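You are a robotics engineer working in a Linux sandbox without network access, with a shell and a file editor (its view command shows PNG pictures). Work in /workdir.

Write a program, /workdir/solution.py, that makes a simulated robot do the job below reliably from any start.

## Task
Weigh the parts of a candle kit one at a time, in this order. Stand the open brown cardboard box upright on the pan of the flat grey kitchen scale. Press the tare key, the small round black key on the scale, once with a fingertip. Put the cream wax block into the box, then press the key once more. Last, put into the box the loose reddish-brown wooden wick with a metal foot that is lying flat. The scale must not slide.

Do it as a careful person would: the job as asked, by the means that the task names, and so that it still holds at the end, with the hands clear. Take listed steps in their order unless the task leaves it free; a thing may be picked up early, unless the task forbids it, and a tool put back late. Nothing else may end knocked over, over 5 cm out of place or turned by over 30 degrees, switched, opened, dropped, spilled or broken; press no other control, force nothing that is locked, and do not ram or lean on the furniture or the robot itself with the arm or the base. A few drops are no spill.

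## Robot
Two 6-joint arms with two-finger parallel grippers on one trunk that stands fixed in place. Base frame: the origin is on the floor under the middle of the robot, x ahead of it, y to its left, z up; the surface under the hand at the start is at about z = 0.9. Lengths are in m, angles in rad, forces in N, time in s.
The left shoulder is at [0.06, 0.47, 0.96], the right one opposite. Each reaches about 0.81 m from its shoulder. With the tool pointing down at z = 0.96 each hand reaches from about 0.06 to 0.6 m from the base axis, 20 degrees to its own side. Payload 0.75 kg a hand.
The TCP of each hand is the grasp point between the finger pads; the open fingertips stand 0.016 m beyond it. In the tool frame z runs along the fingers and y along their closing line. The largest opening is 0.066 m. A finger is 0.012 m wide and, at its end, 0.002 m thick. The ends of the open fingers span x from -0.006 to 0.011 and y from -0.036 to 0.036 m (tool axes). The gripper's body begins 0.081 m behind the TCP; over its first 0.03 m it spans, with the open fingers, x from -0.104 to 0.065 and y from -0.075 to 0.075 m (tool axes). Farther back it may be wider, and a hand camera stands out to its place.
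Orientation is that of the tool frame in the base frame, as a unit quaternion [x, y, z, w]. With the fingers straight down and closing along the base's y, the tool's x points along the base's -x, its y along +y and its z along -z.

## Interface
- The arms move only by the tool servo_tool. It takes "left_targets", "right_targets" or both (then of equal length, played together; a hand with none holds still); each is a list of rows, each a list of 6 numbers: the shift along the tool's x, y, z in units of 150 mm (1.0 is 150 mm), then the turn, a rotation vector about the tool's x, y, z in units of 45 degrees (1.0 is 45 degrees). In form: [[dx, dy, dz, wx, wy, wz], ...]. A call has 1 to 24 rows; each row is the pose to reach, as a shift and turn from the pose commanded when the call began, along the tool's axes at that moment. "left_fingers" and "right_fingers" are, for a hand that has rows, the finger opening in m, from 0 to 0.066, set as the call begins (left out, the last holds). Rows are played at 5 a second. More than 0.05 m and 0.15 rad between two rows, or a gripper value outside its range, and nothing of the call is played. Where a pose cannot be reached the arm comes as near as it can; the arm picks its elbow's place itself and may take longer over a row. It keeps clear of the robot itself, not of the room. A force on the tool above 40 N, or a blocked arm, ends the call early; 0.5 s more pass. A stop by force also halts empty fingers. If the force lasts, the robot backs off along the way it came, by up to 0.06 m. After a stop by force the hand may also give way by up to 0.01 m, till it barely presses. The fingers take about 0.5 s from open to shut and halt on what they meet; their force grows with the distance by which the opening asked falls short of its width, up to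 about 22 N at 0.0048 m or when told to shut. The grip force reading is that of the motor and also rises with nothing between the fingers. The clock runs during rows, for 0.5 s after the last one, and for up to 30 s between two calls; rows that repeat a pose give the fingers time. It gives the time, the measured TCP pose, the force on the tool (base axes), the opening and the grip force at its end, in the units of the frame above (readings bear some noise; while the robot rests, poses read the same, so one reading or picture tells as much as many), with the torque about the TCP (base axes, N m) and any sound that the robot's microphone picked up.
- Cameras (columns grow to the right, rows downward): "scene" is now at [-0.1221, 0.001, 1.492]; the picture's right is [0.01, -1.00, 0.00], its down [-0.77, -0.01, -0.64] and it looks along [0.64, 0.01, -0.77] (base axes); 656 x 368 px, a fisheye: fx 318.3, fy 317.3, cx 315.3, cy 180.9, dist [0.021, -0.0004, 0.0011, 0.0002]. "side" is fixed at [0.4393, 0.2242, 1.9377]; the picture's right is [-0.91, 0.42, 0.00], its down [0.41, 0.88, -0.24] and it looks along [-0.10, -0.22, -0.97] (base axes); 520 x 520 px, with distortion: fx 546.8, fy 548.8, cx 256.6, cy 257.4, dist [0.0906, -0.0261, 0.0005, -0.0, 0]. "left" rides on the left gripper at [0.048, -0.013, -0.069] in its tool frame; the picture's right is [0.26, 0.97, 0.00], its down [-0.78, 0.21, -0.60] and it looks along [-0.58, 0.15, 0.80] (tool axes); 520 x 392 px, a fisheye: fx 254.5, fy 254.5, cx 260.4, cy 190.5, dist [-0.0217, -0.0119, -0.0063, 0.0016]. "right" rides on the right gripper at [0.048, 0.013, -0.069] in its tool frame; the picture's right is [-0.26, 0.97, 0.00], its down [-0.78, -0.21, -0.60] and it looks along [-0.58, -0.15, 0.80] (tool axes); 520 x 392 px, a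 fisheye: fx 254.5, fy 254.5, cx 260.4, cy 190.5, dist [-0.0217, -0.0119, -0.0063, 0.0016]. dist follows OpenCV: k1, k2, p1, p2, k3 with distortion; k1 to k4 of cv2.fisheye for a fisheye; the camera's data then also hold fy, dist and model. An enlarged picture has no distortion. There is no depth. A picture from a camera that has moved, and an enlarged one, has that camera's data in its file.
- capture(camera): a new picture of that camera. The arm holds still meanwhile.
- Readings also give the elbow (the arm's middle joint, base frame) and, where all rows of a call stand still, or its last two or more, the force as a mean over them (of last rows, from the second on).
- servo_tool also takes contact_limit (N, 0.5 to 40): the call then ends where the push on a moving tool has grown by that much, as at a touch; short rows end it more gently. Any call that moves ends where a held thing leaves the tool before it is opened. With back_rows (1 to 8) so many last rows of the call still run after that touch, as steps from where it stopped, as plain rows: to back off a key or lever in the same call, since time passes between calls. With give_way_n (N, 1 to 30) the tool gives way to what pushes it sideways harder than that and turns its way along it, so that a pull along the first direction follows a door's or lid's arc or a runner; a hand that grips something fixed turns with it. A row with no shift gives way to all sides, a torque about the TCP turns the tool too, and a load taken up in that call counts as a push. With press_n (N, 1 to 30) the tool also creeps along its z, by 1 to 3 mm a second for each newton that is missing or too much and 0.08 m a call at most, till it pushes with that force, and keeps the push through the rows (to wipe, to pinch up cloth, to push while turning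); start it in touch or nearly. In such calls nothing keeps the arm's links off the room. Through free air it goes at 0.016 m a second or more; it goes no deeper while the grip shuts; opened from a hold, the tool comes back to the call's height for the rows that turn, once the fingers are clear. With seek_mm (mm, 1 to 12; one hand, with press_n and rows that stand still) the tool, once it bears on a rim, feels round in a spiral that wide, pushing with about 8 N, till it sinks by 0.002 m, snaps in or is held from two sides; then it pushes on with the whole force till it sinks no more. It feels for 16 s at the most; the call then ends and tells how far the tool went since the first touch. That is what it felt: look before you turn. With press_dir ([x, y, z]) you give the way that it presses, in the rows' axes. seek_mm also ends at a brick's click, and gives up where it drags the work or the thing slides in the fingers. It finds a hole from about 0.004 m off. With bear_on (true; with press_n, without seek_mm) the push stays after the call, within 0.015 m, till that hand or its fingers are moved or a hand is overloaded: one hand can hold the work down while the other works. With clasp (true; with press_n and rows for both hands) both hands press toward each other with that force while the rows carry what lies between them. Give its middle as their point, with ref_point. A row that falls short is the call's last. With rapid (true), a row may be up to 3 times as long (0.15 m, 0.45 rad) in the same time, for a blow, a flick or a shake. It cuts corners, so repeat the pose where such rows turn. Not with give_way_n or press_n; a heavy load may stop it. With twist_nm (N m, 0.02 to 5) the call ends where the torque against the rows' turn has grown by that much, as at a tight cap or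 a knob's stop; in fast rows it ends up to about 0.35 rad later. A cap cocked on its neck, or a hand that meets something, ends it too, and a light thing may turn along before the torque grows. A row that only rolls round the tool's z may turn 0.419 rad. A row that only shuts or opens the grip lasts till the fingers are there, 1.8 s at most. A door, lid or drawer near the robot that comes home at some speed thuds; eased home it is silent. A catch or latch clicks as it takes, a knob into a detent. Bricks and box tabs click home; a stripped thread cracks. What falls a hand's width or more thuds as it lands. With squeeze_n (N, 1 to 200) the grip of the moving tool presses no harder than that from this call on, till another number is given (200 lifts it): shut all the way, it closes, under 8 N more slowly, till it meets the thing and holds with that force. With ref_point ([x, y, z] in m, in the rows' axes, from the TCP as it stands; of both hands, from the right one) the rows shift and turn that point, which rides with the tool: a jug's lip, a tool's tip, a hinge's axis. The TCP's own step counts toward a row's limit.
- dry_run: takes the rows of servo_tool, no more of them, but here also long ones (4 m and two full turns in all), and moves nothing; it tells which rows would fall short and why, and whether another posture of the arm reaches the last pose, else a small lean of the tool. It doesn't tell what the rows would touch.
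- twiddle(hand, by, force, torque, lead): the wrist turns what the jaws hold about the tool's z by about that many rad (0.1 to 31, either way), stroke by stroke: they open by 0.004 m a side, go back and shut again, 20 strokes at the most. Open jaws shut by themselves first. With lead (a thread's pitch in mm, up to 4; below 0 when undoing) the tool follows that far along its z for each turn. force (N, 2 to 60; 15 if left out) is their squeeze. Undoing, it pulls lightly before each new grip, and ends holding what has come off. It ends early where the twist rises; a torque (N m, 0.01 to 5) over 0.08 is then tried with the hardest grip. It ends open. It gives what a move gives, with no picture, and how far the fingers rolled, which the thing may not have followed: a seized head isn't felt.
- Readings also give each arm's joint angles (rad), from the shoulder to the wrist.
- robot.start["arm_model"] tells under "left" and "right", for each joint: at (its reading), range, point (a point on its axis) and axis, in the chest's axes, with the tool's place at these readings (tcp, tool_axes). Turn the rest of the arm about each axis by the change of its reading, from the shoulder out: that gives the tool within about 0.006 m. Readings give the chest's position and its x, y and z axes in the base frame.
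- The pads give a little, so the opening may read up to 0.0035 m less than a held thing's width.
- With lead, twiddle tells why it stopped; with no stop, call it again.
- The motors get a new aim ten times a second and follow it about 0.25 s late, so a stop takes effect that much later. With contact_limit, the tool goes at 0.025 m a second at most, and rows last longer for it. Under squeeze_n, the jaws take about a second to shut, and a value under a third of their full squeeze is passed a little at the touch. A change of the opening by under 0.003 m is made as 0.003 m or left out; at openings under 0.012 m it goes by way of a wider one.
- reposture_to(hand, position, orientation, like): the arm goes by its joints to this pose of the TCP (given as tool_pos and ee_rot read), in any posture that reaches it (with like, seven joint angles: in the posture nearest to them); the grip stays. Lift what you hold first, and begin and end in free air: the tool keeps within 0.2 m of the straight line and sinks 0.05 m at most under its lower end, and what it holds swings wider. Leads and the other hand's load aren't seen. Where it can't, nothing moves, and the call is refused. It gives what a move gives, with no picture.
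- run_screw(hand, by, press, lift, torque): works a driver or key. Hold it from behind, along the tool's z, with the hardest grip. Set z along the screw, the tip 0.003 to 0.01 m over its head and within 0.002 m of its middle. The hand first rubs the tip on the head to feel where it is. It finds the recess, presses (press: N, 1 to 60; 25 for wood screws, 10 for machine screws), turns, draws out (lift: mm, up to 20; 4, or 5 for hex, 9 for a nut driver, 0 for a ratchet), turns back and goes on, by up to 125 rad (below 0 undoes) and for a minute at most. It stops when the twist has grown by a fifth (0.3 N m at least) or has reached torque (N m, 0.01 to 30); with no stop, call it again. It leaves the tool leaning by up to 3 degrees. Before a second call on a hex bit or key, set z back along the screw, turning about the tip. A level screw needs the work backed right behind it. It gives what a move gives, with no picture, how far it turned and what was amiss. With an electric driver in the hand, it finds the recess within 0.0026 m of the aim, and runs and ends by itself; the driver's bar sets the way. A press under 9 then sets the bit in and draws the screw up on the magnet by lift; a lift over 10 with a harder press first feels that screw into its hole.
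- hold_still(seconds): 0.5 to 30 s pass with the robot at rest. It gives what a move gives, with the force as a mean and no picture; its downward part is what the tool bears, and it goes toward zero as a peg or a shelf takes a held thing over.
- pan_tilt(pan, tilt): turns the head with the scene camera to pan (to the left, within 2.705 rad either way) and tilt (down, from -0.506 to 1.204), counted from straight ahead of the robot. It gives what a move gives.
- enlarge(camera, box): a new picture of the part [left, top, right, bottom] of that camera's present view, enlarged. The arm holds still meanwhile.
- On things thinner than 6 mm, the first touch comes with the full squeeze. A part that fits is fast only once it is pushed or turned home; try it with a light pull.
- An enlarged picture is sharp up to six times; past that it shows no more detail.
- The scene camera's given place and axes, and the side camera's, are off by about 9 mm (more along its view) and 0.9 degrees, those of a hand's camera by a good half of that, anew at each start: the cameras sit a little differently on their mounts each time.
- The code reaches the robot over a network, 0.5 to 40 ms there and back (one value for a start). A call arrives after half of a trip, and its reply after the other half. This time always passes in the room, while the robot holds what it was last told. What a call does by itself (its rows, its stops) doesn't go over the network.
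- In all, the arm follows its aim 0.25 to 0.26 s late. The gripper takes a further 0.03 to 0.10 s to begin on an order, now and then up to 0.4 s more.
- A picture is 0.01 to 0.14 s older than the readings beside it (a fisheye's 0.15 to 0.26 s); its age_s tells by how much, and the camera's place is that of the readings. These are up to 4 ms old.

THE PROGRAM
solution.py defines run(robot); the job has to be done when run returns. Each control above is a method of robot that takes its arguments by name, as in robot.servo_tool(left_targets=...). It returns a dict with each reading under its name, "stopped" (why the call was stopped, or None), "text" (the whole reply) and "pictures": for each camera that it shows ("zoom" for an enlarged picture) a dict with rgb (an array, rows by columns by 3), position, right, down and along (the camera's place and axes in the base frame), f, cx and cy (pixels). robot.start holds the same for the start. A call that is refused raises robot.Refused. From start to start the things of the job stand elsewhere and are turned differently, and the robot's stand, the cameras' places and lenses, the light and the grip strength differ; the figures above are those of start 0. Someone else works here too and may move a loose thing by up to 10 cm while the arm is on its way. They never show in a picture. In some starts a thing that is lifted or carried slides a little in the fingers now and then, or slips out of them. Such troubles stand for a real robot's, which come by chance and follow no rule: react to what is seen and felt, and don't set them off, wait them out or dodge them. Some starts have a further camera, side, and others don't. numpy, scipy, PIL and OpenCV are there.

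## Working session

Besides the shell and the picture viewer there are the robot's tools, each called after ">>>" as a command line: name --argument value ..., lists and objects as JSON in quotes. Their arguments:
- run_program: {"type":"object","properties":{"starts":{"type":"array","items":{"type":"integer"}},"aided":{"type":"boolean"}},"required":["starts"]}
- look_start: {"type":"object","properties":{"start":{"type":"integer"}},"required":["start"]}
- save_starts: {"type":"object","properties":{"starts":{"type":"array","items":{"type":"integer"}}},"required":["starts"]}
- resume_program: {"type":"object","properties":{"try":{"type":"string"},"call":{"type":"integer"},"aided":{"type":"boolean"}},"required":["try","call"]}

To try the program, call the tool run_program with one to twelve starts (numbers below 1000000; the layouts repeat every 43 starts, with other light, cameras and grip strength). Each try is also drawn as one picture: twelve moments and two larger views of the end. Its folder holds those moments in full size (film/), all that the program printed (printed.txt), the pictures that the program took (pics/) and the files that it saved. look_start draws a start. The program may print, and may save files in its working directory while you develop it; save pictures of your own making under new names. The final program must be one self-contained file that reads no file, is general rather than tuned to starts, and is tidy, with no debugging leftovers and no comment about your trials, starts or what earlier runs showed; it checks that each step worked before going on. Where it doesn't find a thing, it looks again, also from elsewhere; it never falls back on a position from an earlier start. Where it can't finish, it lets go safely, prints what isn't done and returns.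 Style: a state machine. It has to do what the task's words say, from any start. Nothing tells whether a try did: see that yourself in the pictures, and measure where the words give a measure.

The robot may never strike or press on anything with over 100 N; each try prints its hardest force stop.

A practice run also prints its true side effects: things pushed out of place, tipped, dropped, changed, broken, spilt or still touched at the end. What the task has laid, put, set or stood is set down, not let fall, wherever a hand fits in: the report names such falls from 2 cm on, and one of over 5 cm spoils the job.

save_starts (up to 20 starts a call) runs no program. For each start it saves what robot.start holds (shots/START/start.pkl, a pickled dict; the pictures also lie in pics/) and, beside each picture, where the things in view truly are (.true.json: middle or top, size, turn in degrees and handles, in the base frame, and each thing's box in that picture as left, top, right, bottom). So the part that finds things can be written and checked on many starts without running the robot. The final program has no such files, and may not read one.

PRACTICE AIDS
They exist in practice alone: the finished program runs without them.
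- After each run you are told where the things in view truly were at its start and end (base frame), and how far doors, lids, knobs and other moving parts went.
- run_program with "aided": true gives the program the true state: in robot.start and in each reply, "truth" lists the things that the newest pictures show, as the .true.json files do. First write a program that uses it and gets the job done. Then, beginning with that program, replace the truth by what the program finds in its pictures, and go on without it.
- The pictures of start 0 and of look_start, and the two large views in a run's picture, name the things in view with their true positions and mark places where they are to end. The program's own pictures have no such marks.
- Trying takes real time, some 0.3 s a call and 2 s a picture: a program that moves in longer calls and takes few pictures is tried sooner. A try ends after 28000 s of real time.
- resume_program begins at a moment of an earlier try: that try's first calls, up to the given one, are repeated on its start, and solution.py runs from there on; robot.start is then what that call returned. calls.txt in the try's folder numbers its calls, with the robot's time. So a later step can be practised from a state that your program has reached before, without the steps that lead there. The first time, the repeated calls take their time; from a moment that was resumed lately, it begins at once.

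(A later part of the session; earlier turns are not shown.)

>>> run_program --starts '[86,89,94,109]' --aided true

```text
start 86: the program ran to its end; ended at 286 s after 149 calls; force stops 0; side effects: none; picture: runs/014_start86/film.png
truly, at the start (base frame, m): open gift box middle [0.44, 0.272, 0.945], turned -117.0 degrees; kitchen scale pan top [0.538, -0.023, 0.918], turned -82.0 degrees; kitchen scale tare button middle [0.443, -0.093, 0.919], slid to -0.0 (shut 0.0, open 0.002); wax block middle [0.612, -0.212, 0.914], turned -26.0 degrees; spare wooden wick middle [0.444, -0.2, 0.904], turned -90.0 degrees; kitchen scale middle [0.52, -0.026, 0.909], turned -82.0 degrees; wax tap middle [0.67, 0.307, 1.118], turned to 0.0 degrees (shut 0.0, open 90.0); wick drawer middle [0.453, 0.12, 0.775], slid to 0.0 (shut 0.0, open 0.36); melter heat dial middle [0.712, 0.266, 1.015], turned to 0.0 degrees (shut 0.0, open 180.0)
truly, at the end (base frame, m): open gift box middle [0.542, -0.023, 0.963], turned -172.0 degrees; kitchen scale pan top [0.538, -0.023, 0.918], turned -82.0 degrees; kitchen scale tare button middle [0.443, -0.093, 0.919], slid to -0.0 (shut 0.0, open 0.002); wax block middle [0.554, -0.018, 0.936], turned 9.0 degrees; spare wooden wick middle [0.54, -0.024, 0.95], turned 143.0 degrees; kitchen scale middle [0.52, -0.026, 0.909], turned -82.0 degrees; thank-you card middle [0.555, -0.475, 0.9], turned -96.0 degrees; ink pad middle [0.549, -0.345, 0.907], turned -90.0 degrees
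truly, parts that move: kitchen scale tare button slides from 0 (shut) to 2 (open) mm: -0 at the start, -0 to 2 on the way, -0 at the end; wax tap turns from 0 (shut) to 90 (open) degrees: 0 at the start, 0 to 0 on the way, 0 at the end; wick drawer slides from 0 (shut) to 360 (open) mm: 0 at the start, 0 to 0 on the way, 0 at the end; melter heat dial turns from 0 (shut) to 180 (open) degrees: 0 at the start, 0 to 0 on the way, 0 at the end; melter switch turns from 0 (shut) to 50 (open) degrees: -0 at the start, -0 to -0 on the way, -0 at the end; ink pad lid turns from 0 (shut) to 180 (open) degrees: 180 at the start, 180 to 180 on the way, 180 at the end; mould drawer slides from 0 (shut) to 360 (open) mm: 0 at the start, 0 to 0 on the way, 0 at the end; small spray bottle trigger turns from 0 (shut) to 20 (open) degrees: -0 at the start, -0 to -0 on the way, -0 at the end
Done: stand the box on the pan
Done: tare the box
Done: put the wax into the box
Done: tare the wax
Done: put the wick into the box

start 89: the program ran to its end; ended at 406 s after 183 calls; force stops 0; side effects: none; picture: runs/014_start89/film.png
truly, at the start (base frame, m): open gift box middle [0.331, 0.146, 0.945], turned 72.0 degrees; kitchen scale pan top [0.636, -0.045, 0.918], turned -99.0 degrees; kitchen scale tare button middle [0.524, -0.082, 0.919], slid to -0.0 (shut 0.0, open 0.002); wax block middle [0.61, -0.229, 0.914], turned 98.0 degrees; spare wooden wick middle [0.444, -0.25, 0.904], turned -90.0 degrees; kitchen scale middle [0.618, -0.042, 0.909], turned -99.0 degrees; ink pad middle [0.549, -0.395, 0.907], turned -90.0 degrees; wax tap middle [0.67, 0.258, 1.118], turned to 0.0 degrees (shut 0.0, open 90.0); wick drawer middle [0.453, 0.07,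 0.775], slid to 0.0 (shut 0.0, open 0.36)
truly, at the end (base frame, m): open gift box middle [0.638, -0.043, 0.963], turned 80.0 degrees; kitchen scale pan top [0.636, -0.045, 0.918], turned -100.0 degrees; kitchen scale tare button middle [0.524, -0.082, 0.919], slid to -0.0 (shut 0.0, open 0.002); wax block middle [0.658, -0.042, 0.936], turned -113.0 degrees; spare wooden wick middle [0.638, -0.035, 0.95], turned 114.0 degrees; kitchen scale middle [0.618, -0.042, 0.909], turned -100.0 degrees; thank-you card middle [0.555, -0.525, 0.9], turned -96.0 degrees; ink pad middle [0.549, -0.395, 0.907], turned -90.0 degrees
truly, parts that move: kitchen scale tare button slides from 0 (shut) to 2 (open) mm: -0 at the start, -0 to 2 on the way, -0 at the end; wax tap turns from 0 (shut) to 90 (open) degrees: 0 at the start, 0 to 0 on the way, 0 at the end; wick drawer slides from 0 (shut) to 360 (open) mm: 0 at the start, 0 to 0 on the way, 0 at the end; melter heat dial turns from 0 (shut) to 180 (open) degrees: 0 at the start, 0 to 0 on the way, 0 at the end; melter switch turns from 0 (shut) to 50 (open) degrees: -0 at the start, -0 to -0 on the way, -0 at the end; fragrance pump slides from 0 (shut) to 13 (open) mm: -0 at the start, -0 to -0 on the way, -0 at the end; ink pad lid turns from 0 (shut) to 180 (open) degrees: 180 at the start, 180 to 180 on the way, 180 at the end; small spray bottle trigger turns from 0 (shut) to 20 (open) degrees: -0 at the start, -0 to -0 on the way, -0 at the end
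Done: stand the box on the pan
Done: tare the box
Done: put the wax into the box
Done: tare the wax
Done: put the wick into the box

start 94: the program ran to its end; ended at 390 s after 189 calls; force stops 0; side effects: none; picture: runs/014_start94/film.png
truly, at the start (base frame, m): open gift box middle [0.49, 0.19, 0.945], turned 175.0 degrees; kitchen scale pan top [0.573, -0.005, 0.918], turned -91.0 degrees; kitchen scale tare button middle [0.468, -0.059, 0.919], slid to -0.0 (shut 0.0, open 0.002); wax block middle [0.63, -0.153, 0.914], turned -24.0 degrees; spare wooden wick middle [0.494, -0.15, 0.904], turned -90.0 degrees; kitchen scale middle [0.555, -0.005, 0.909], turned -91.0 degrees; wick drawer middle [0.503, 0.17, 0.775], slid to 0.0 (shut 0.0, open 0.36)
truly, at the end (base frame, m): open gift box middle [0.577, -0.008, 0.963], turned 178.0 degrees; kitchen scale pan top [0.573, -0.005, 0.918], turned -91.0 degrees; kitchen scale tare button middle [0.468, -0.059, 0.919], slid to -0.0 (shut 0.0, open 0.002); wax block middle [0.596, 0.011, 0.936], turned 9.0 degrees; spare wooden wick middle [0.583, -0.009, 0.95], turned -150.0 degrees; kitchen scale middle [0.555, -0.005, 0.909], turned -91.0 degrees
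truly, parts that move: kitchen scale tare button slides from 0 (shut) to 2 (open) mm: -0 at the start, -0 to 2 on the way, -0 at the end; wick drawer slides from 0 (shut) to 360 (open) mm: 0 at the start, 0 to 0 on the way, 0 at the end; wax tap turns from 0 (shut) to 90 (open) degrees: 0 at the start, 0 to 0 on the way, 0 at the end; melter heat dial turns from 0 (shut) to 180 (open) degrees: 0 at the start, 0 to 0 on the way, 0 at the end; melter switch turns from 0 (shut) to 50 (open) degrees: -0 at the start, -0 to -0 on the way, -0 at the end; ink pad lid turns from 0 (shut) to 180 (open) degrees: 180 at the start, 180 to 180 on the way, 180 at the end; fragrance pump slides from 0 (shut) to 13 (open) mm: -0 at the start, -0 to -0 on the way, -0 at the end; mould drawer slides from 0 (shut) to 360 (open) mm: 0 at the start, 0 to 0 on the way, 0 at the end
Done: stand the box on the pan
Done: tare the box
Setback in CHECK_PLACE: the wax is not where it was
Done: put the wax into the box
Done: tare the wax
Done: put the wick into the box

start 109: the program ran to its end; ended at 476 s after 124 calls; force stops 6, the hardest at 40 N; side effects: none; picture: runs/014_start109/film.png
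truly, at the start (base frame, m): open gift box middle [0.407, 0.209, 0.945], turned 77.0 degrees; kitchen scale pan top [0.622, 0.062, 0.918], turned 107.0 degrees; kitchen scale tare button middle [0.705, 0.145, 0.919], slid to -0.0 (shut 0.0, open 0.002); wax block middle [0.659, -0.178, 0.914], turned 95.0 degrees; spare wooden wick middle [0.494, -0.15, 0.904], turned -90.0 degrees; kitchen scale middle [0.639, 0.067, 0.909], turned 107.0 degrees; thank-you card middle [0.605, -0.425, 0.9], turned -96.0 degrees; ink pad middle [0.599, -0.295, 0.907], turned -90.0 degrees; mould drawer middle [0.503, -0.41, 0.775], slid to 0.0 (shut 0.0, open 0.36)
truly, at the end (base frame, m): open gift box middle [0.624, 0.064, 0.963], turned 104.0 degrees; kitchen scale pan top [0.622, 0.062, 0.918], turned 107.0 degrees; kitchen scale tare button middle [0.705, 0.145, 0.919], slid to -0.0 (shut 0.0, open 0.002); wax block middle [0.659, -0.178, 0.914], turned 95.0 degrees; spare wooden wick middle [0.494, -0.15, 0.904], turned -90.0 degrees; kitchen scale middle [0.639, 0.067, 0.909], turned 107.0 degrees
truly, parts that move: kitchen scale tare button slides from 0 (shut) to 2 (open) mm: -0 at the start, -0 to 2 on the way, -0 at the end; mould drawer slides from 0 (shut) to 360 (open) mm: 0 at the start, 0 to 0 on the way, 0 at the end; wick drawer slides from 0 (shut) to 360 (open) mm: 0 at the start, 0 to 0 on the way, 0 at the end; wax tap turns from 0 (shut) to 90 (open) degrees: 0 at the start, 0 to 0 on the way, 0 at the end; melter heat dial turns from 0 (shut) to 180 (open) degrees: 0 at the start, 0 to 0 on the way, 0 at the end; melter switch turns from 0 (shut) to 50 (open) degrees: -0 at the start, -0 to -0 on the way, -0 at the end; fragrance pump slides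 from 0 (shut) to 13 (open) mm: -0 at the start, -0 to -0 on the way, -0 at the end; ink pad lid turns from 0 (shut) to 180 (open) degrees: 180 at the start, 180 to 180 on the way, 180 at the end
Done: stand the box on the pan
Setback in AIM_AT_KEY: something is in the way of the left hand
Setback in AIM_AT_KEY: something is in the way of the left hand
Done: tare the box
Setback in APPROACH: the wax is not where it was
Setback in SEARCH: the right arm was stopped (stopped in row 4 (right hand): the force on the tool passed its limit at 40 N (the readings are from after the stop); the commanded pose is now the measured one)
Setback in APPROACH: the wax is not where it was
Setback in GRASP: the right arm was stopped (stopped in row 6 (right hand): the force on the tool passed its limit at 40 N (the readings are from after the stop); the commanded pose is now the measured one)
Setback in APPROACH: the right arm was stopped (stopped in row 4 (right hand): the force on the tool passed its limit at 40 N (the readings are from after the stop); the commanded pose is now the measured one)
Setback in APPROACH: the right arm was stopped (stopped in row 3 (right hand): the force on the tool passed its limit at 40 N (the readings are from after the stop); the commanded pose is now the measured one)
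Setback in APPROACH: the right arm was stopped (stopped in row 5 (right hand): the force on the tool passed its limit at 40 N (the readings are from after the stop); the commanded pose is now the measured one)
Setback in APPROACH: the right arm was stopped (stopped in row 3 (right hand): the force on the tool passed its limit at 40 N (the readings are from after the stop); the commanded pose is now the measured one)
Not done: put the wax into the box
Not done: tare the wax
Not done: put the wick into the box
```

```bash
cd /workdir
sed -n '/AIM_AT_KEY/,$p' runs/014_start109/trace.txt | cut -c1-170 | grep -v "^  refined" | head -120; grep -A12 "CHECK_PLACE wax" runs/014_start94/trace.txt | head -24 | cut -c1-200
```

```text
== AIM_AT_KEY key
  plan left cost 3.6 press tilt 52 -0.433 0.912 -1.102 0.163 0.266
    #43 scene: box 0.97 e[7,12,0] |
    #43 left: fingers 0.95 | scale 0.47 e[7,12,0] | box 0.43 e[8,12,0] |
    #46 left: scale 0.37 e[8,12,0] | box 0.51 e[8,12,0] |
  glide 46 miss [ -4.6   5.2 -14.6] [-4.4, 0.9, -2.7]
SETBACK something is in the way of the left hand
== RECOVER key
  glide 73 miss [ -1.4   4.6 -18.8] [1.6, -2.3, -2.6]
== NEXT_STEP key
  box on pan [6.4 1.8] 0.45451778298660067
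== AIM_AT_KEY key
  plan left cost 3.6 press tilt 52 -0.438 0.903 -1.064 0.115 0.267
    #51 scene: box 0.95 e[8,12,0] |
    #51 left: fingers 0.54 | scale 0.49 e[8,12,0] | box 0.62 e[8,12,0] |
    #54 left: scale 0.39 e[8,12,0] | box 0.54 e[8,12,0] |
  glide 48 miss [ -3.7   6.  -15.4] [-5.8, 1.7, -1.2]
SETBACK something is in the way of the left hand
== RECOVER key
  glide 74 miss [ -2.2   4.2 -19.7] [20.9, -7.7, 2.8]
== NEXT_STEP key
  box on pan [6.3 1.9] 0.5447676742351761
== AIM_AT_KEY key
  plan left cost 3.7 press tilt 52 -0.438 0.905 -1.069 0.005 0.267
    #59 scene: box 0.96 e[8,12,0] |
    #59 left: fingers 0.54 | scale 0.46 e[8,12,0] | box 0.63 e[8,12,0] |
    #62 left: scale 0.40 e[8,12,0] | box 0.55 e[8,12,0] |
  glide 49 miss [ 0.7 -0.6 -5.9] [-15.3, 4.1, -4.9]
    #64 left: scale 0.74 e[7,12,0] | box 0.00[[(28,65,180)],1,0.09] |
    #66 left: scale 0.00[[(11,162,162),(28,90,155)],5,0.29] |
  display left None
== PRESS_KEY key
  glide 15 miss [ 0.9  3.  -3.9] [23.9, -7.7, 1.9]
  glide 15 miss [ 0.3 -1.9  8.1] [0.7, 1.2, 4.8]
  !! 71  ['heard: click']
  pushed True [ 0.7 -3.2 -2.7] [16.1, -4.7, 7.2] 0.0
  glide 19 miss [-1.6 -0.3  3.7] [-9.2, 2.8, -2.5]
  glide 16 miss [ 1.8 -2.  -1.6] [23.7, -7.8, 2.5]
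    #77 left: scale 0.00[[(38,162,162),(14,80,159)],9,0.28] |
  display left None
  glide 62 miss [-1.2  1.2 -0.9] [24.1, -8.2, 4.7]
  display scene None
== NEXT_STEP wax
  box on pan [6.6 1.8] 0.5692158585439804
== APPROACH wax
  direct right cost 115.4 take tilt 50 put tilt 73 fall 36 1.077 -0.014 0.012 0.868 0.129 -0.246 -0.702 -0.008 0.008 0.013 1.966 0.469 -0.23 -0.161 onward 12.1
  plan right cost 14.5 take tilt 48 put tilt 48 RELAY 1.774 -0.002 0.018 0.823 0.171 -0.206 -0.158 0.412 0.061 0. -1.798 -0.005 0. 0.003
    #85 scene: wax 1.00 e[10,11,0] |
    #85 right: fingers 0.82 | box 0.59 e[8,11,0] | wax 0.00[[(10,26,72)],5,0.04] |
find wax right 0.6 False 0
SETBACK the wax is not where it was
== RECOVER wax
== NEXT_STEP wax
== SEARCH wax
  !! 86 stopped in row 4 (right hand): the force on the tool passed its limit at 40 N (the readings are from after the []
SETBACK the right arm was stopped (stopped in row 4 (right hand): the force on the tool passed its limit at 40 N (the readings are from after the stop); the commanded pos
== RECOVER wax
== NEXT_STEP wax
== SEARCH wax
    #89 scene: wax 1.00 e[10,11,0] |
find wax scene 1.0 True 2
== NEXT_STEP wax
  box on pan [6.6 1.8] 0.597493177995484
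== APPROACH wax
  direct right cost 112.8 take tilt 49 put tilt 72 fall 36 0.284 0.014 0.018 -0.84 -0.192 -0.225 -0.442 -0.008 0.009 0.001 -1.206 -0.477 0.301 -0.164 onward 11.9
  plan right cost 14.2 take tilt 48 put tilt 48 RELAY 0.56 0.003 0.018 -0.822 -0.167 -0.201 -0.181 0.402 0.052 0. 1.135 0.002 0.002 -0.005
    #93 scene: wax 1.00 e[10,11,0] |
    #93 right: fingers 0.78 | box 0.56 e[8,11,0] | wax 0.00[[(19,42,69)],19,0.28] | wax 0.69 e[-1,33,0] |
find wax right 0.69 True 1
== APPROACH wax
  direct right cost 110.4 take tilt 52 put tilt 69 fall 36 1.478 -0.006 0.011 0.896 0.065 -0.233 -0.315 0.001 0.007 0.002 2.015 0.343 -0.254 -0.177 onward 11.5
  plan right cost 12.5 take tilt 48 put tilt 47 RELAY 1.981 0.004 0.018 0.819 0.14 -0.147 -0.235 0.385 0.054 0. -1.844 -0.002 0. -0.016
    #97 scene: wax 0.00[[(46,112,112)],13,0.09] |
    #99 scene: wax 1.00 e[11,12,0] |
find wax scene 1.0 True 2
    #99 right: fingers 0.76 | box 0.56 e[8,12,0] | wax 0.00[[(15,38,70)],13,0.2] | wax 0.60 e[0,34,0] |
find wax right 0.6 False 1
SETBACK the wax is not where it was
== RECOVER wax
== NEXT_STEP wax
== SEARCH wax
    #102 scene: wax 1.00 e[11,12,0] |
find wax scene 1.0 True 2
== NEXT_STEP wax
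  box on pan [6.6 1.8] 0.6694031247315886
== APPROACH wax
  direct right cost 113.5 take tilt 44 put tilt 70 fall 36 1.752 -0.009 0.015 0.741 0.201 -0.219 -0.132 -0.004 0.008 0.013 1.909 0.535 -0.389 -0.161 onward 11.8
  plan right cost 14.7 take tilt 48 put tilt 48 RELAY 1.788 -0.002 0.018 0.823 0.177 -0.199 -0.143 0.386 0.054 0. -1.772 -0.002 -0.001 0.012
    #106 scene: wax 1.00 e[11,12,0] |
    #106 right: fingers 0.75 | box 0.54 e[9,12,0] | wax 0.00[[(20,43,71)],20,0.22] | wax 0.68 e[0,33,0] |
find wax right 0.68 True 1
== APPROACH wax
  direct right cost 109.5 take tilt 42 put tilt 73 fall 36 0.013 0.014 0.015 -0.703 -0.201 -0.179 -0.464 -0.008 0.007 0.01 -1.288 -0.615 0.315 -0.162 onward 11.6
  plan right cost 12.5 take tilt 48 put tilt 47 RELAY 0.19 -0.003 0.018 -0.821 -0.142 -0.149 -0.227 0.437 0.11 0. 1.366 0.003 -0.002 0.027
    #110 scene: wax 0.00[[(48,113,113)],14,0.09] |
    #112 scene: wax 1.00 e[12,12,0] |
find wax scene 1.0 True 2
    #112 right: fingers 0.78 | box 0.54 e[9,12,0] | wax 0.00[[(15,41,74)],19,0.25] | wax 0.66 e[0,34,0] |
find wax right 0.66 True 1
== GRASP wax
    #115 scene: wax 0.00[[(48,114,114)],20,0.09] |
    #117 scene: wax 0.91 e[12,13,0] |
find wax scene 0.91 True 2
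    #117 right: fingers 0.74 | box 0.46 e[9,13,0] | wax 0.00[[(27,86,99)],10,0.49] | wax 0.85 e[1,36,0] |
find wax right 0.85 True 1
  !! 118 stopped in row 6 (right hand): the force on the tool passed its limit at 40 N (the readings are from after the []
SETBACK the right arm was stopped (stopped in row 6 (right hand): the force on the tool passed its limit at 40 N (the readings are from after the stop); the commanded pos
== RECOVER wax
  glide 2 miss [ 1.2 -1.4  1.9] [-4.2, -0.4, 0.9]
== NEXT_STEP wax
  box on pan [6.6 1.8] 0.8253968398845777
== APPROACH wax
  direct right cost 111.4 take tilt 43 put tilt 68 fall 33 0.965 0.008 0.012 -0.734 -0.128 -0.252 -0.434 -0.001 0.008 0. -1.165 -0.511 0.303 -0.173 onward 11.6
  plan right cost 13.1 take tilt 47 put tilt 47 RELAY 1. 0.002 0.018 -0.813 -0.133 -0.181 -0.241 0.379 0.053 0. 1.201 0. 0. -0.012
  !! 120 stopped in row 4 (right hand): the force on the tool passed its limit at 40 N (the readings are from after the []
SETBACK the right arm was stopped (stopped in row 4 (right hand): the force on the tool passed its limit at 40 N (the readings are from after the stop); the commanded pos
== RECOVER wax
== NEXT_STEP wax
  box on pan [6.6 1.8] 0.8253968398845777
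== APPROACH wax
== CHECK_PLACE wax
    #96 scene: wax 0.98 e[-18,-2,0] |
    #96 right: fingers 0.95 | box 0.96 e[-15,-1,0] | wax 0.00[[(42,91,91)],23,0.11] |
find wax right 0.6 False 0
SETBACK the wax is not where it was
== RECOVER wax
== NEXT_STEP wax
== SEARCH wax
    #99 scene: wax 1.00 e[-18,-2,0] |
find wax scene 1.0 True 2
== NEXT_STEP wax
  box on pan [9.6 3. ] 0.5811356107530765
== APPROACH wax
--
== CHECK_PLACE wax
  MOVED 130 open gift box [1. 0. 0.] tilt 0
  MOVED 130 wax block [  7.   5. -24.] tilt 0
    #131 scene: scale 0.96 e[-16,-1,0] | box 0.72 e[-14,-1,0] | wax 0.32 e[-15,-1,-1] |
    #131 right: box 0.51 e[-15,-1,0] | wax 0.35 e[-16,-1,-1] |
  in_box wax scene 950
  in_box wax right 825
    #132 scene: scale 0.94 e[-16,-2,0] |
  display scene False
== NEXT_STEP key
```

```bash
cd /workdir; ls; cat build.sh; wc -l dev/*.py
```

```text
build.sh
dev
m.py
montage.py
pics
runs
shots
solution.py
start0
survey.py
tmp
#!/bin/bash
# ./build.sh -> dev build (with trace.txt) ; ./build.sh final -> clean solution.py
cd /workdir
if [ "$1" = final ]; then cat dev/p[1-9]_*.py | grep -v '# DEBUG' > solution.py; else cat dev/p[1-9]_*.py dev/debug.py > solution.py; fi
python3 -m py_compile solution.py && rm -rf __pycache__ && wc -l solution.py
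   43 dev/base0.py
   39 dev/base1.py
   60 dev/debug.py
  218 dev/p1_geometry.py
  212 dev/p2_vision.py
  262 dev/p3_map.py
  343 dev/p4_planner.py
   87 dev/p5_arm.py
   99 dev/p6_eyes.py
  350 dev/p7_job.py
   27 dev/vis0.py
   37 dev/vis1.py
   26 dev/x_data.py
   39 dev/x_drv.py
   26 dev/x_rail.py
 1868 total
```

```bash
cd /workdir; cat dev/p1_geometry.py dev/p2_vision.py
```

```text
"""Weigh a candle kit: box on the scale, tare, wax into the box, tare, wick into the box.

The job is a state machine (class Job). Below it are
  - a map that holds the things' poses and the errors of the cameras and arms, fitted to outlines in pictures,
  - a planner that searches for hand poses that are in reach and clear of the things,
  - a driver that plays joint paths and makes up for the joints' friction.
Poses are 4 x 4 matrices, or stacks of them; lengths are in m and angles in rad.
"""
import math
from collections import namedtuple
from contextlib import suppress
from enum import Enum, auto

import cv2
import numpy as np
from numpy.linalg import inv, norm
from scipy.ndimage import binary_fill_holes, map_coordinates
from scipy.spatial.transform import Rotation

# ---------------------------------------------------------------- sizes of the things and of the hand

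TABLE = 0.9
BOX_SIDE, BOX_HEIGHT, BOX_WALL = 0.125, 0.09, 0.0025
SCALE_SIZE = np.array([0.17, 0.22, 0.018])
PAN_MIDDLE, PAN_SIZE = np.array([0.0, 0.018, 0.018]), np.array([0.146, 0.14])
KEY_TOP, KEY_RADIUS = np.array([0.055, -0.086, 0.021]), 0.009
DISPLAY_MIDDLE, DISPLAY_SIZE = np.array([0.0, -0.086, 0.018]), np.array([0.06, 0.024])
WAX_SIZE, WAX_ROUNDING = np.array([0.07, 0.05, 0.028]), 0.0045
WICK_LENGTH, WICK_WIDTH, WICK_THICKNESS = 0.127, 0.0143, 0.001
FOOT_SIZE, FOOT_MIDDLE = np.array([0.002, 0.019, 0.015]), np.array([-0.0625, 0.0, 0.0])

OPEN = 0.066
FINGERTIP = np.array([0.0036, 0.0, 0.016])
# Cross-sections of a finger: z, then its span in x, then its span in y counted from the pad.
FINGER_SECTIONS = np.array([[16, -1.3, 8.6, 0, 1.65], [-15, -12.1, 14.8, 2.9, 15.1], [-27, -18.5, 19.5, 4, 21],
                            [-37, -23, 23.5, 5, 25], [-48, -28, 27, 6, 26.5], [-57, -21, 22, 6, 26.5],
                            [-72, -21, 21, 6, 26.5]]) / 1000


# ---------------------------------------------------------------- geometry

def shift(x=0.0, y=0.0, z=0.0):
    x, y, z = np.broadcast_arrays(x, y, z)
    pose = np.tile(np.eye(4), x.shape + (1, 1))
    pose[..., 0, 3], pose[..., 1, 3], pose[..., 2, 3] = x, y, z
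    return pose


def turn(axis, angle):
    angle = np.asarray(angle, float)
    i, j = {"x": (1, 2), "y": (2, 0), "z": (0, 1)}[axis]
    pose = np.tile(np.eye(4), angle.shape + (1, 1))
    pose[..., i, i] = pose[..., j, j] = np.cos(angle)
    pose[..., j, i], pose[..., i, j] = np.sin(angle), -np.sin(angle)
    return pose


def make_pose(rotation, position):
    pose = np.eye(4)
    pose[:3, :3], pose[:3, 3] = rotation, position
    return pose


def nudge(six):
    """The pose of a shift and a rotation vector."""
    six = np.array(six, float)
    pose = shift(six[..., 0], six[..., 1], six[..., 2])
    pose[..., :3, :3] = Rotation.from_rotvec(six[..., 3:]).as_matrix()
    return pose


def nudged(pose, six):
    """The pose shifted along, and turned on the spot about, its parent's axes."""
    return shift(*pose[:3, 3]) @ nudge(six) @ make_pose(pose[:3, :3], 0)


def six_of(pose):
    return np.r_[pose[:3, 3], Rotation.from_matrix(pose[:3, :3]).as_rotvec()]


def moved(pose, by):
    """The pose shifted along the base's axes."""
    by = np.asarray(by, float)
    return shift(by[..., 0], by[..., 1], by[..., 2]) @ pose


def apply(pose, points):
    return np.asarray(points) @ np.swapaxes(pose[..., :3, :3], -1, -2) + (
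        pose[..., None, :3, 3] if pose.ndim > 2 else pose[:3, 3])


def unit(vectors):
    return vectors / (norm(vectors, axis=-1, keepdims=True) + 1e-12)


def over(value, limit=0.0):
    return np.maximum(value - limit, 0.0)


DOWN = turn("y", math.pi)


def leaning(azimuth, tilt, roll):
    """A tool that points down, leans out towards the azimuth, and has turned about the vertical by roll."""
    return turn("z", azimuth) @ turn("y", -tilt) @ turn("z", roll - azimuth) @ DOWN


def slant(azimuth, tilt):
    """The upward direction that leans back from the azimuth by tilt."""
    return np.stack([-np.sin(tilt) * np.cos(azimuth), -np.sin(tilt) * np.sin(azimuth), np.cos(tilt)], -1)


def corners(size, middle=(0, 0, 0)):
    signs = np.array([[i, j, k] for i in (-1, 1) for j in (-1, 1) for k in (-1, 1)])
    return signs * np.asarray(size) / 2 + middle


def frame_points(size, middle=(0, 0, 0), spacing=0.008):
    """Points along the twelve edges of a cuboid."""
    ends = corners(size, middle)
    pairs = [(a, a | bit) for a in range(8) for bit in (1, 2, 4) if not a & bit]
    lines = [np.linspace(ends[a], ends[b], 2 + int(norm(ends[a] - ends[b]) / spacing)) for a, b in pairs]
    return np.unique(np.concatenate(lines).round(5), axis=0)


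def finger_corners(opening, side, depths):
    x0, x1, y0, y1 = (np.interp(-np.asarray(depths), -FINGER_SECTIONS[:, 0], FINGER_SECTIONS[:, k]) for k in range(1, 5))
    return np.array([[x[n], side * (opening / 2 + y[n]), z] for n, z in enumerate(depths)
                     for x in (x0, x1) for y in (y0, y1)])


def finger_points(opening):
    return np.concatenate([finger_corners(opening, side, np.arange(0.016, -0.073, -0.008)) for side in (-1, 1)])


def body_points(camera_side):
    """The rail, the hand camera with its stalk, the wrist and the bracket opposite the camera."""
    camera = np.array([0.053, 0.013 * camera_side, -0.082])
    bracket = shift(-0.088, 0, -0.117) @ turn("y", 0.42)
    return np.concatenate([
        frame_points([0.044, 0.152, 0.025], [0, 0, -0.0845]),
        camera + 0.013 * np.r_[np.eye(3), -np.eye(3), unit(corners([1, 1, 1]))],
        np.linspace([0.022, 0, -0.085], camera, 5),
        frame_points([0.06, 0.058, 0.1], [-0.009, 0, -0.15], 0.02),
        apply(bracket, frame_points([0.05, 0.048, 0.028], spacing=0.012)),
        np.linspace([-0.04, 0, -0.105], [-0.064, 0, -0.11], 4)])


def cuboid_distance(points, size, middle=(0, 0, 0)):
    x, y, z = (np.abs(points[..., k] - np.float32(middle[k])) - np.float32(size[k] / 2) for k in range(3))
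    return np.sqrt(over(x) ** 2 + over(y) ** 2 + over(z) ** 2) + np.minimum(np.maximum(np.maximum(x, y), z), 0)


def pit_distance(points):
    """The distance to the box's walls for points that are to stay inside them or above the rim."""
    across = BOX_SIDE / 2 - BOX_WALL - np.maximum(np.abs(points[..., 0]), np.abs(points[..., 1]))
    up = points[..., 2] - BOX_HEIGHT
    return np.sqrt(over(across) ** 2 + over(up) ** 2) + np.minimum(np.maximum(across, up), 0)


def behind_walls(eye, points):
    """Whether the box's walls hide points from an eye, all in the box's frame."""
    lines = points + np.linspace(0, 0.2, 60)[:, None, None] * unit(eye - points)
    inside = np.abs(lines[..., :2]).max(-1) < BOX_SIDE / 2
    before_eye = np.linspace(0, 0.2, 60)[1:, None] < norm(eye - points, axis=-1)
    return ((inside[1:] != inside[:-1]) & (lines[:-1, :, 2] < BOX_HEIGHT + 0.002) & before_eye).any(0)


def clearance(poses, points, things):
    """The least distance from points that ride on each pose to any of the things."""
    least = np.full(poses.shape[:-2], 1.0)
    for thing in things:
        local = apply((inv(thing.pose) @ poses).astype(np.float32), np.asarray(points, np.float32))
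        least = np.minimum(least, thing.shape.distance(local).min(-1))
    return least


def lowest(poses, points):
    return (poses[..., 2, :3] @ points.T).min(-1) + poses[..., 2, 3]


def highest(poses, points):
    return (poses[..., 2, :3] @ points.T).max(-1) + poses[..., 2, 3]


class Kinematics:
    """One arm. Its angles: azimuth, upper arm from the vertical, elbow bend, forearm roll, wrist pitch, tool roll."""
    LOW = np.array([-2.0, -1.2, 0.0, -1.9, 0.3, -2.85])
    HIGH = np.array([2.0, 1.37, 2.7, 1.9, 2.12, 2.85])

    def __init__(self, start, side):
        model = start["arm_model"][side]
        points = np.array(model["point"])
        self.shoulder = np.array(start["chest position"]) + points[1] @ np.array(start["chest axes"])
        self.upper, self.fore = norm(points[3] - points[1]), norm(points[5] - points[3])
        self.hand = norm(np.array(model["tcp"]) - points[5])

    def forward(self, q):
        q = np.moveaxis(np.asarray(q), -1, 0)
        return (shift(*self.shoulder) @ turn("z", q[0]) @ turn("y", q[1]) @ shift(z=self.upper) @ turn("y", q[2])
                @ shift(z=self.fore) @ turn("z", q[3]) @ turn("y", q[4]) @ turn("z", q[5]) @ shift(z=self.hand))

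    def wrist(self, pose):
        return pose[..., :3, 3] - self.hand * pose[..., :3, 2] - self.shoulder

    def inverse(self, pose):
        wrist = self.wrist(pose)
        a, b = self.upper, self.fore
        azimuth = np.arctan2(wrist[..., 1], wrist[..., 0])
        bend = np.arccos(np.clip(((wrist ** 2).sum(-1) - a * a - b * b) / (2 * a * b), -1, 0.99))
        upper = (np.arctan2(np.hypot(wrist[..., 0], wrist[..., 1]), wrist[..., 2])
                 - np.arctan2(b * np.sin(bend), a + b * np.cos(bend)))
        rest = turn("y", -upper - bend) @ turn("z", -azimuth) @ pose
        return np.stack([azimuth, upper, bend, np.arctan2(rest[..., 1, 2], rest[..., 0, 2]),
                         np.arccos(np.clip(rest[..., 2, 2], -1, 1)), np.arctan2(rest[..., 2, 1], -rest[..., 2, 0])], -1)

    def spare_reach(self, pose):
        return self.upper + self.fore - norm(self.wrist(pose), axis=-1)


# ---------------------------------------------------------------- pictures

def tint(colour):
    """Brightness, redness and yellowness of white-balanced colours. Shadows leave the last two alone."""
    level = colour.mean(-1)
    return level, (colour[..., 0] - colour[..., 1]) / (level + 0.02), (colour[..., 1] - colour[..., 2]) / (level + 0.02)


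def looks_like(kind, colour):
    level, red, yellow = tint(colour)
    if kind == "box":
        return (level > 0.1) & (yellow > 0.16) & (red > 0.4 * yellow) & (red < 1.05 * yellow)
    if kind == "wick":
        return (level > 0.1) & (red > 0.19) & (red > 1.1 * yellow) & (red < 2.1 * yellow)
    if kind == "wax":
        return (level > 0.4) & (yellow > 0.06) & (yellow < 0.19) & (np.abs(red - 0.03) < 0.05)
    if kind == "display":
        return (level > 0.3) & (red < -0.055) & (yellow > 0.03)
    return (level < 0.36) & ((red + yellow) * level < 0.045)


class View:
    """A picture, white-balanced on the bench top, with its lens and its camera's nominal pose."""
    ANGLES = np.linspace(0, 1.5, 1501)

    def __init__(self, picture, camera):
        self.camera = camera
        axes = np.column_stack([picture["right"], picture["down"], picture["along"]])
        self.nominal = make_pose(Rotation.from_matrix(axes).as_matrix(), picture["position"])
        self.focal = np.array([picture["f"], picture.get("fy", picture["f"])])
        self.centre = np.array([picture["cx"], picture["cy"]])
        if picture.get("model") == "fisheye":
            stretch = np.polyval(np.r_[np.asarray(picture["dist"])[::-1], 1], self.ANGLES ** 2)
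            self.radius = np.maximum.accumulate(self.ANGLES * stretch)
        else:
            self.radius = np.tan(self.ANGLES)
        rgb = np.asarray(picture["rgb"], np.float32)
        self.size = np.array(rgb.shape[1::-1])
        self.colour = cv2.GaussianBlur(rgb / self.white(rgb), (0, 0), 0.8)

    @staticmethod
    def white(rgb):
        """The colour of the bench top: the bright, nearly neutral pixels."""
        pixels = rgb[::4, ::4].reshape(-1, 3)
        neutral = pixels[(pixels.min(1) > 0.8 * pixels.max(1)) & (pixels.min(1) > 70)]
        if len(neutral) < 200:
            return np.full(3, 230, np.float32)
        level = neutral.mean(1)
        return np.median(neutral[(level >= np.percentile(level, 60)) & (level <= np.percentile(level, 92))], 0)

    def pixels(self, points):
        """Where points in the camera's frame appear."""
        off = np.hypot(points[..., 0], points[..., 1]) + 1e-12
        radius = np.interp(np.arctan2(off, points[..., 2]), self.ANGLES, self.radius)
        return self.centre + self.focal * points[..., :2] * (radius / off)[..., None]

    def rays(self, pixels):
        off = (np.asarray(pixels, float) - self.centre) / self.focal
        radius = norm(off, axis=-1, keepdims=True) + 1e-12
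        angle = np.interp(radius, self.radius, self.ANGLES)
        return np.concatenate([off * np.sin(angle) / radius, np.cos(angle)], -1)

    def sample(self, pixels):
        """The colours at the pixels; black off the picture."""
        where = [pixels[..., 1], pixels[..., 0]]
        return np.stack([map_coordinates(self.colour[..., k], where, order=1) for k in range(3)], -1)

    def blobs(self, kind, least):
        """The contours of the patches of a colour that have at least so many pixels."""
        mask = looks_like(kind, self.colour).astype(np.uint8)
        if kind == "display":
            mask = cv2.morphologyEx(mask, cv2.MORPH_CLOSE, np.ones((3, 3)))
        mask = cv2.morphologyEx(mask, cv2.MORPH_OPEN, np.ones((3, 3)))
        contours = cv2.findContours(mask, cv2.RETR_EXTERNAL, cv2.CHAIN_APPROX_NONE)[0]
        return [contour[:, 0] for contour in contours if cv2.contourArea(contour) >= least]


class Outline:
    """A convex part of one colour: its corners, the radius that rounds them, and corners that aren't its true end."""

    def __init__(self, kind, points, rounding=0.0, open_end=None):
        self.kind, self.points, self.rounding = kind, np.asarray(points), rounding
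        self.open_end = np.zeros(len(self.points), bool) if open_end is None else open_end(self.points)

    def rim(self, view, pose):
        """Samples of the silhouette at a pose in the camera's frame: their edges' ends, pixels and outward normals."""
        points = apply(pose, self.points)
        middle = unit(points.mean(0))
        across = unit(np.cross(middle, [0.3, 1, 0.1]))
        flat = points @ np.column_stack([across, np.cross(middle, across)]) / np.maximum(points @ middle, 1e-3)[:, None]
        hull = cv2.convexHull(flat.astype(np.float32), returnPoints=False)[:, 0]
        ends, shares = [], []
        for a, b in zip(hull, np.roll(hull, -1)):
            if not (self.open_end[a] and self.open_end[b]):
                count = int(np.clip(norm(np.diff(view.pixels(points[[a, b]]), axis=0)) / 4, 1, 40))
                ends += [(a, b) if np.cross(points[a], points[b]) @ middle < 0 else (b, a)] * count
                shares += list((np.arange(count) + 0.5) / count)
        ends, shares = np.array(ends), np.array(shares)[:, None]
        first, second = points[ends[:, 0]], points[ends[:, 1]]
        outward = unit(np.cross(first, second))
        spots = first + shares * (second - first) + self.rounding * outward
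        pixels = view.pixels(spots)
        normals = unit(view.pixels(spots + 1e-4 * unit(second - first)) - pixels)[:, ::-1] * [1, -1]
        normals *= np.sign((normals * (view.pixels(spots + 1e-4 * outward) - pixels)).sum(-1, keepdims=True))
        return ends, spots, pixels, normals

    def trace(self, view, pose, reach, box=None):
        """Looks for the silhouette within so many pixels, where no box (a pose) hides it. Returns the Edges found."""
        ends, spots, pixels, normals = self.rim(view, pose)

        def colours(offsets):
            return view.sample(pixels[:, None] + normals[:, None] * offsets[..., None])

        steps = np.arange(-reach - 4, reach + 5.0)
        inside = looks_like(self.kind, colours(steps))
        windows = np.lib.stride_tricks.sliding_window_view(inside, 9, axis=1)
        scores = windows @ (np.array([1, 1, 1, 1, 0, -1, -1, -1, -1]) / 4) - 0.1 * np.abs(steps[4:-4]) / reach
        offsets = steps[4 + scores.argmax(1)]
        dark = self.kind in ("key", "finger")
        for _ in range(3):
            profile = colours(offsets[:, None] + np.linspace(-3.5, 3.5, 15))
            inner, outer = profile[:, :2].mean(1), profile[:, -2:].mean(1)
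            contrast = inner - outer
            weights = contrast - (0.0 if dark else 0.85) * contrast.mean(-1, keepdims=True)
            cover = ((profile - outer[:, None]) * weights[:, None]).sum(-1) / ((contrast * weights).sum(-1)[:, None] + 1e-9)
            offsets = offsets + 7.5 * (np.clip(cover, -0.2, 1.2).mean(1) - 0.5)
        found = (scores.max(1) > 0.6) & looks_like(self.kind, inner) & ~looks_like("black", outer)
        if dark:
            found &= (contrast.mean(-1) < -0.12) & (inner.max(-1) > 0.02)
        beside = colours(np.array([-3.0, 3.0]))
        hidden = looks_like("black", beside)[:, 1:].any(1) if dark else looks_like("black", beside).any(1)
        if self.kind == "box":
            hidden |= looks_like("wax", beside[:, 0])
        elif box is not None:
            behind = behind_walls(inv(box)[:3, 3], apply(inv(box), spots))
            found, hidden = found & ~behind, hidden | behind
        rays = view.rays(pixels + normals * offsets[:, None])
        return Edges(self, view, ends[found], norm(spots[found], axis=-1), rays[found], int((~hidden & ~found).sum()), len(found))


class Edges:
    """Rays to points on a silhouette, with the corners of the edge that each belongs to."""

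    def __init__(self, outline, view, ends, distances, rays, missing, wanted):
        self.outline, self.ends, self.distances, self.rays = outline, ends, distances, rays
        self.missing, self.wanted, self.focal = missing, wanted, view.focal[0]

    def misfit(self, poses):
        """By how many pixels the rays pass outside the silhouette, for a stack of poses in the camera's frame."""
        points = apply(poses, self.outline.points)
        outward = unit(np.cross(points[:, self.ends[:, 0]], points[:, self.ends[:, 1]]))
        return self.focal * ((outward * self.rays).sum(-1) - self.outline.rounding / self.distances)

    def quality(self, agreeing):
        """The share of the silhouette that so many fitting points make; 0 unless they are most of what is in sight."""
        convincing = agreeing >= max(0.62 * (len(self.rays) + self.missing), 0.2 * self.wanted)
        return agreeing / self.wanted if convincing else 0.0


# ---------------------------------------------------------------- shapes

class Shape:
    """One way for a thing to rest, in a frame whose z is up and whose y runs across the place to grip it."""

    def __init__(self, outlines, points, distance, width=0.0, slope=0.0):
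        self.outlines, self.points, self.distance, self.width = outlines, points, distance, width
        self.rest = shift(z=-lowest(turn("y", slope), points)) @ turn("y", slope)


Thing = namedtuple("Thing", "shape pose")
KEY_RING = turn("z", np.arange(16) * math.pi / 8)[:, :3, 0] * KEY_RADIUS


def box_shape():
    size, middle = [BOX_SIDE, BOX_SIDE, BOX_HEIGHT], [0, 0, BOX_HEIGHT / 2]
    return Shape([Outline("box", corners(size, middle))], frame_points(size, middle, 0.02),
                 lambda points: cuboid_distance(points, size, middle), BOX_WALL)


def scale_shape():
    middle = [0, 0, SCALE_SIZE[2] / 2]
    key = np.concatenate([KEY_TOP + 1.02 * KEY_RING - [0, 0, depth] for depth in (0.0005, 0.003)])
    return Shape([Outline("display", corners([*DISPLAY_SIZE, 0.0002], DISPLAY_MIDDLE)), Outline("key", key)],
                 corners(SCALE_SIZE, middle), lambda points: cuboid_distance(points, SCALE_SIZE, middle))


def wax_shape(axes):
    size = WAX_SIZE[axes]
    return Shape([Outline("wax", corners(size - 2 * WAX_ROUNDING), WAX_ROUNDING)], frame_points(size, spacing=0.014),
                 lambda points: cuboid_distance(points, size), size[1])


def wick_shape(axes):
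    strip, foot = np.array([WICK_LENGTH, WICK_WIDTH, WICK_THICKNESS])[axes], FOOT_SIZE[axes]
    wood = Outline("wick", corners(strip - [0.004, 0, 0], [0.002, 0, 0]), open_end=lambda points: points[:, 0] < 0)
    return Shape([wood], np.r_[frame_points(strip, spacing=0.016), corners(foot, FOOT_MIDDLE)],
                 lambda points: np.minimum(cuboid_distance(points, strip), cuboid_distance(points, foot, FOOT_MIDDLE)),
                 strip[1], (foot[2] - strip[2]) / 2 / WICK_LENGTH)


SHAPES = {"scale": [scale_shape()],
          "box": [box_shape()],
          "wax": [wax_shape([0, 1, 2]), wax_shape([0, 2, 1]), wax_shape([1, 2, 0])],
          "wick": [wick_shape([0, 1, 2]), wick_shape([0, 2, 1])]}
PIT = Shape([], SHAPES["box"][0].points, pit_distance)


def finger_outlines(opening):
    return [Outline("finger", finger_corners(opening, side, FINGER_SECTIONS[:2, 0]),
                    open_end=lambda points: points[:, 2] < 0) for side in (-1, 1)]
```

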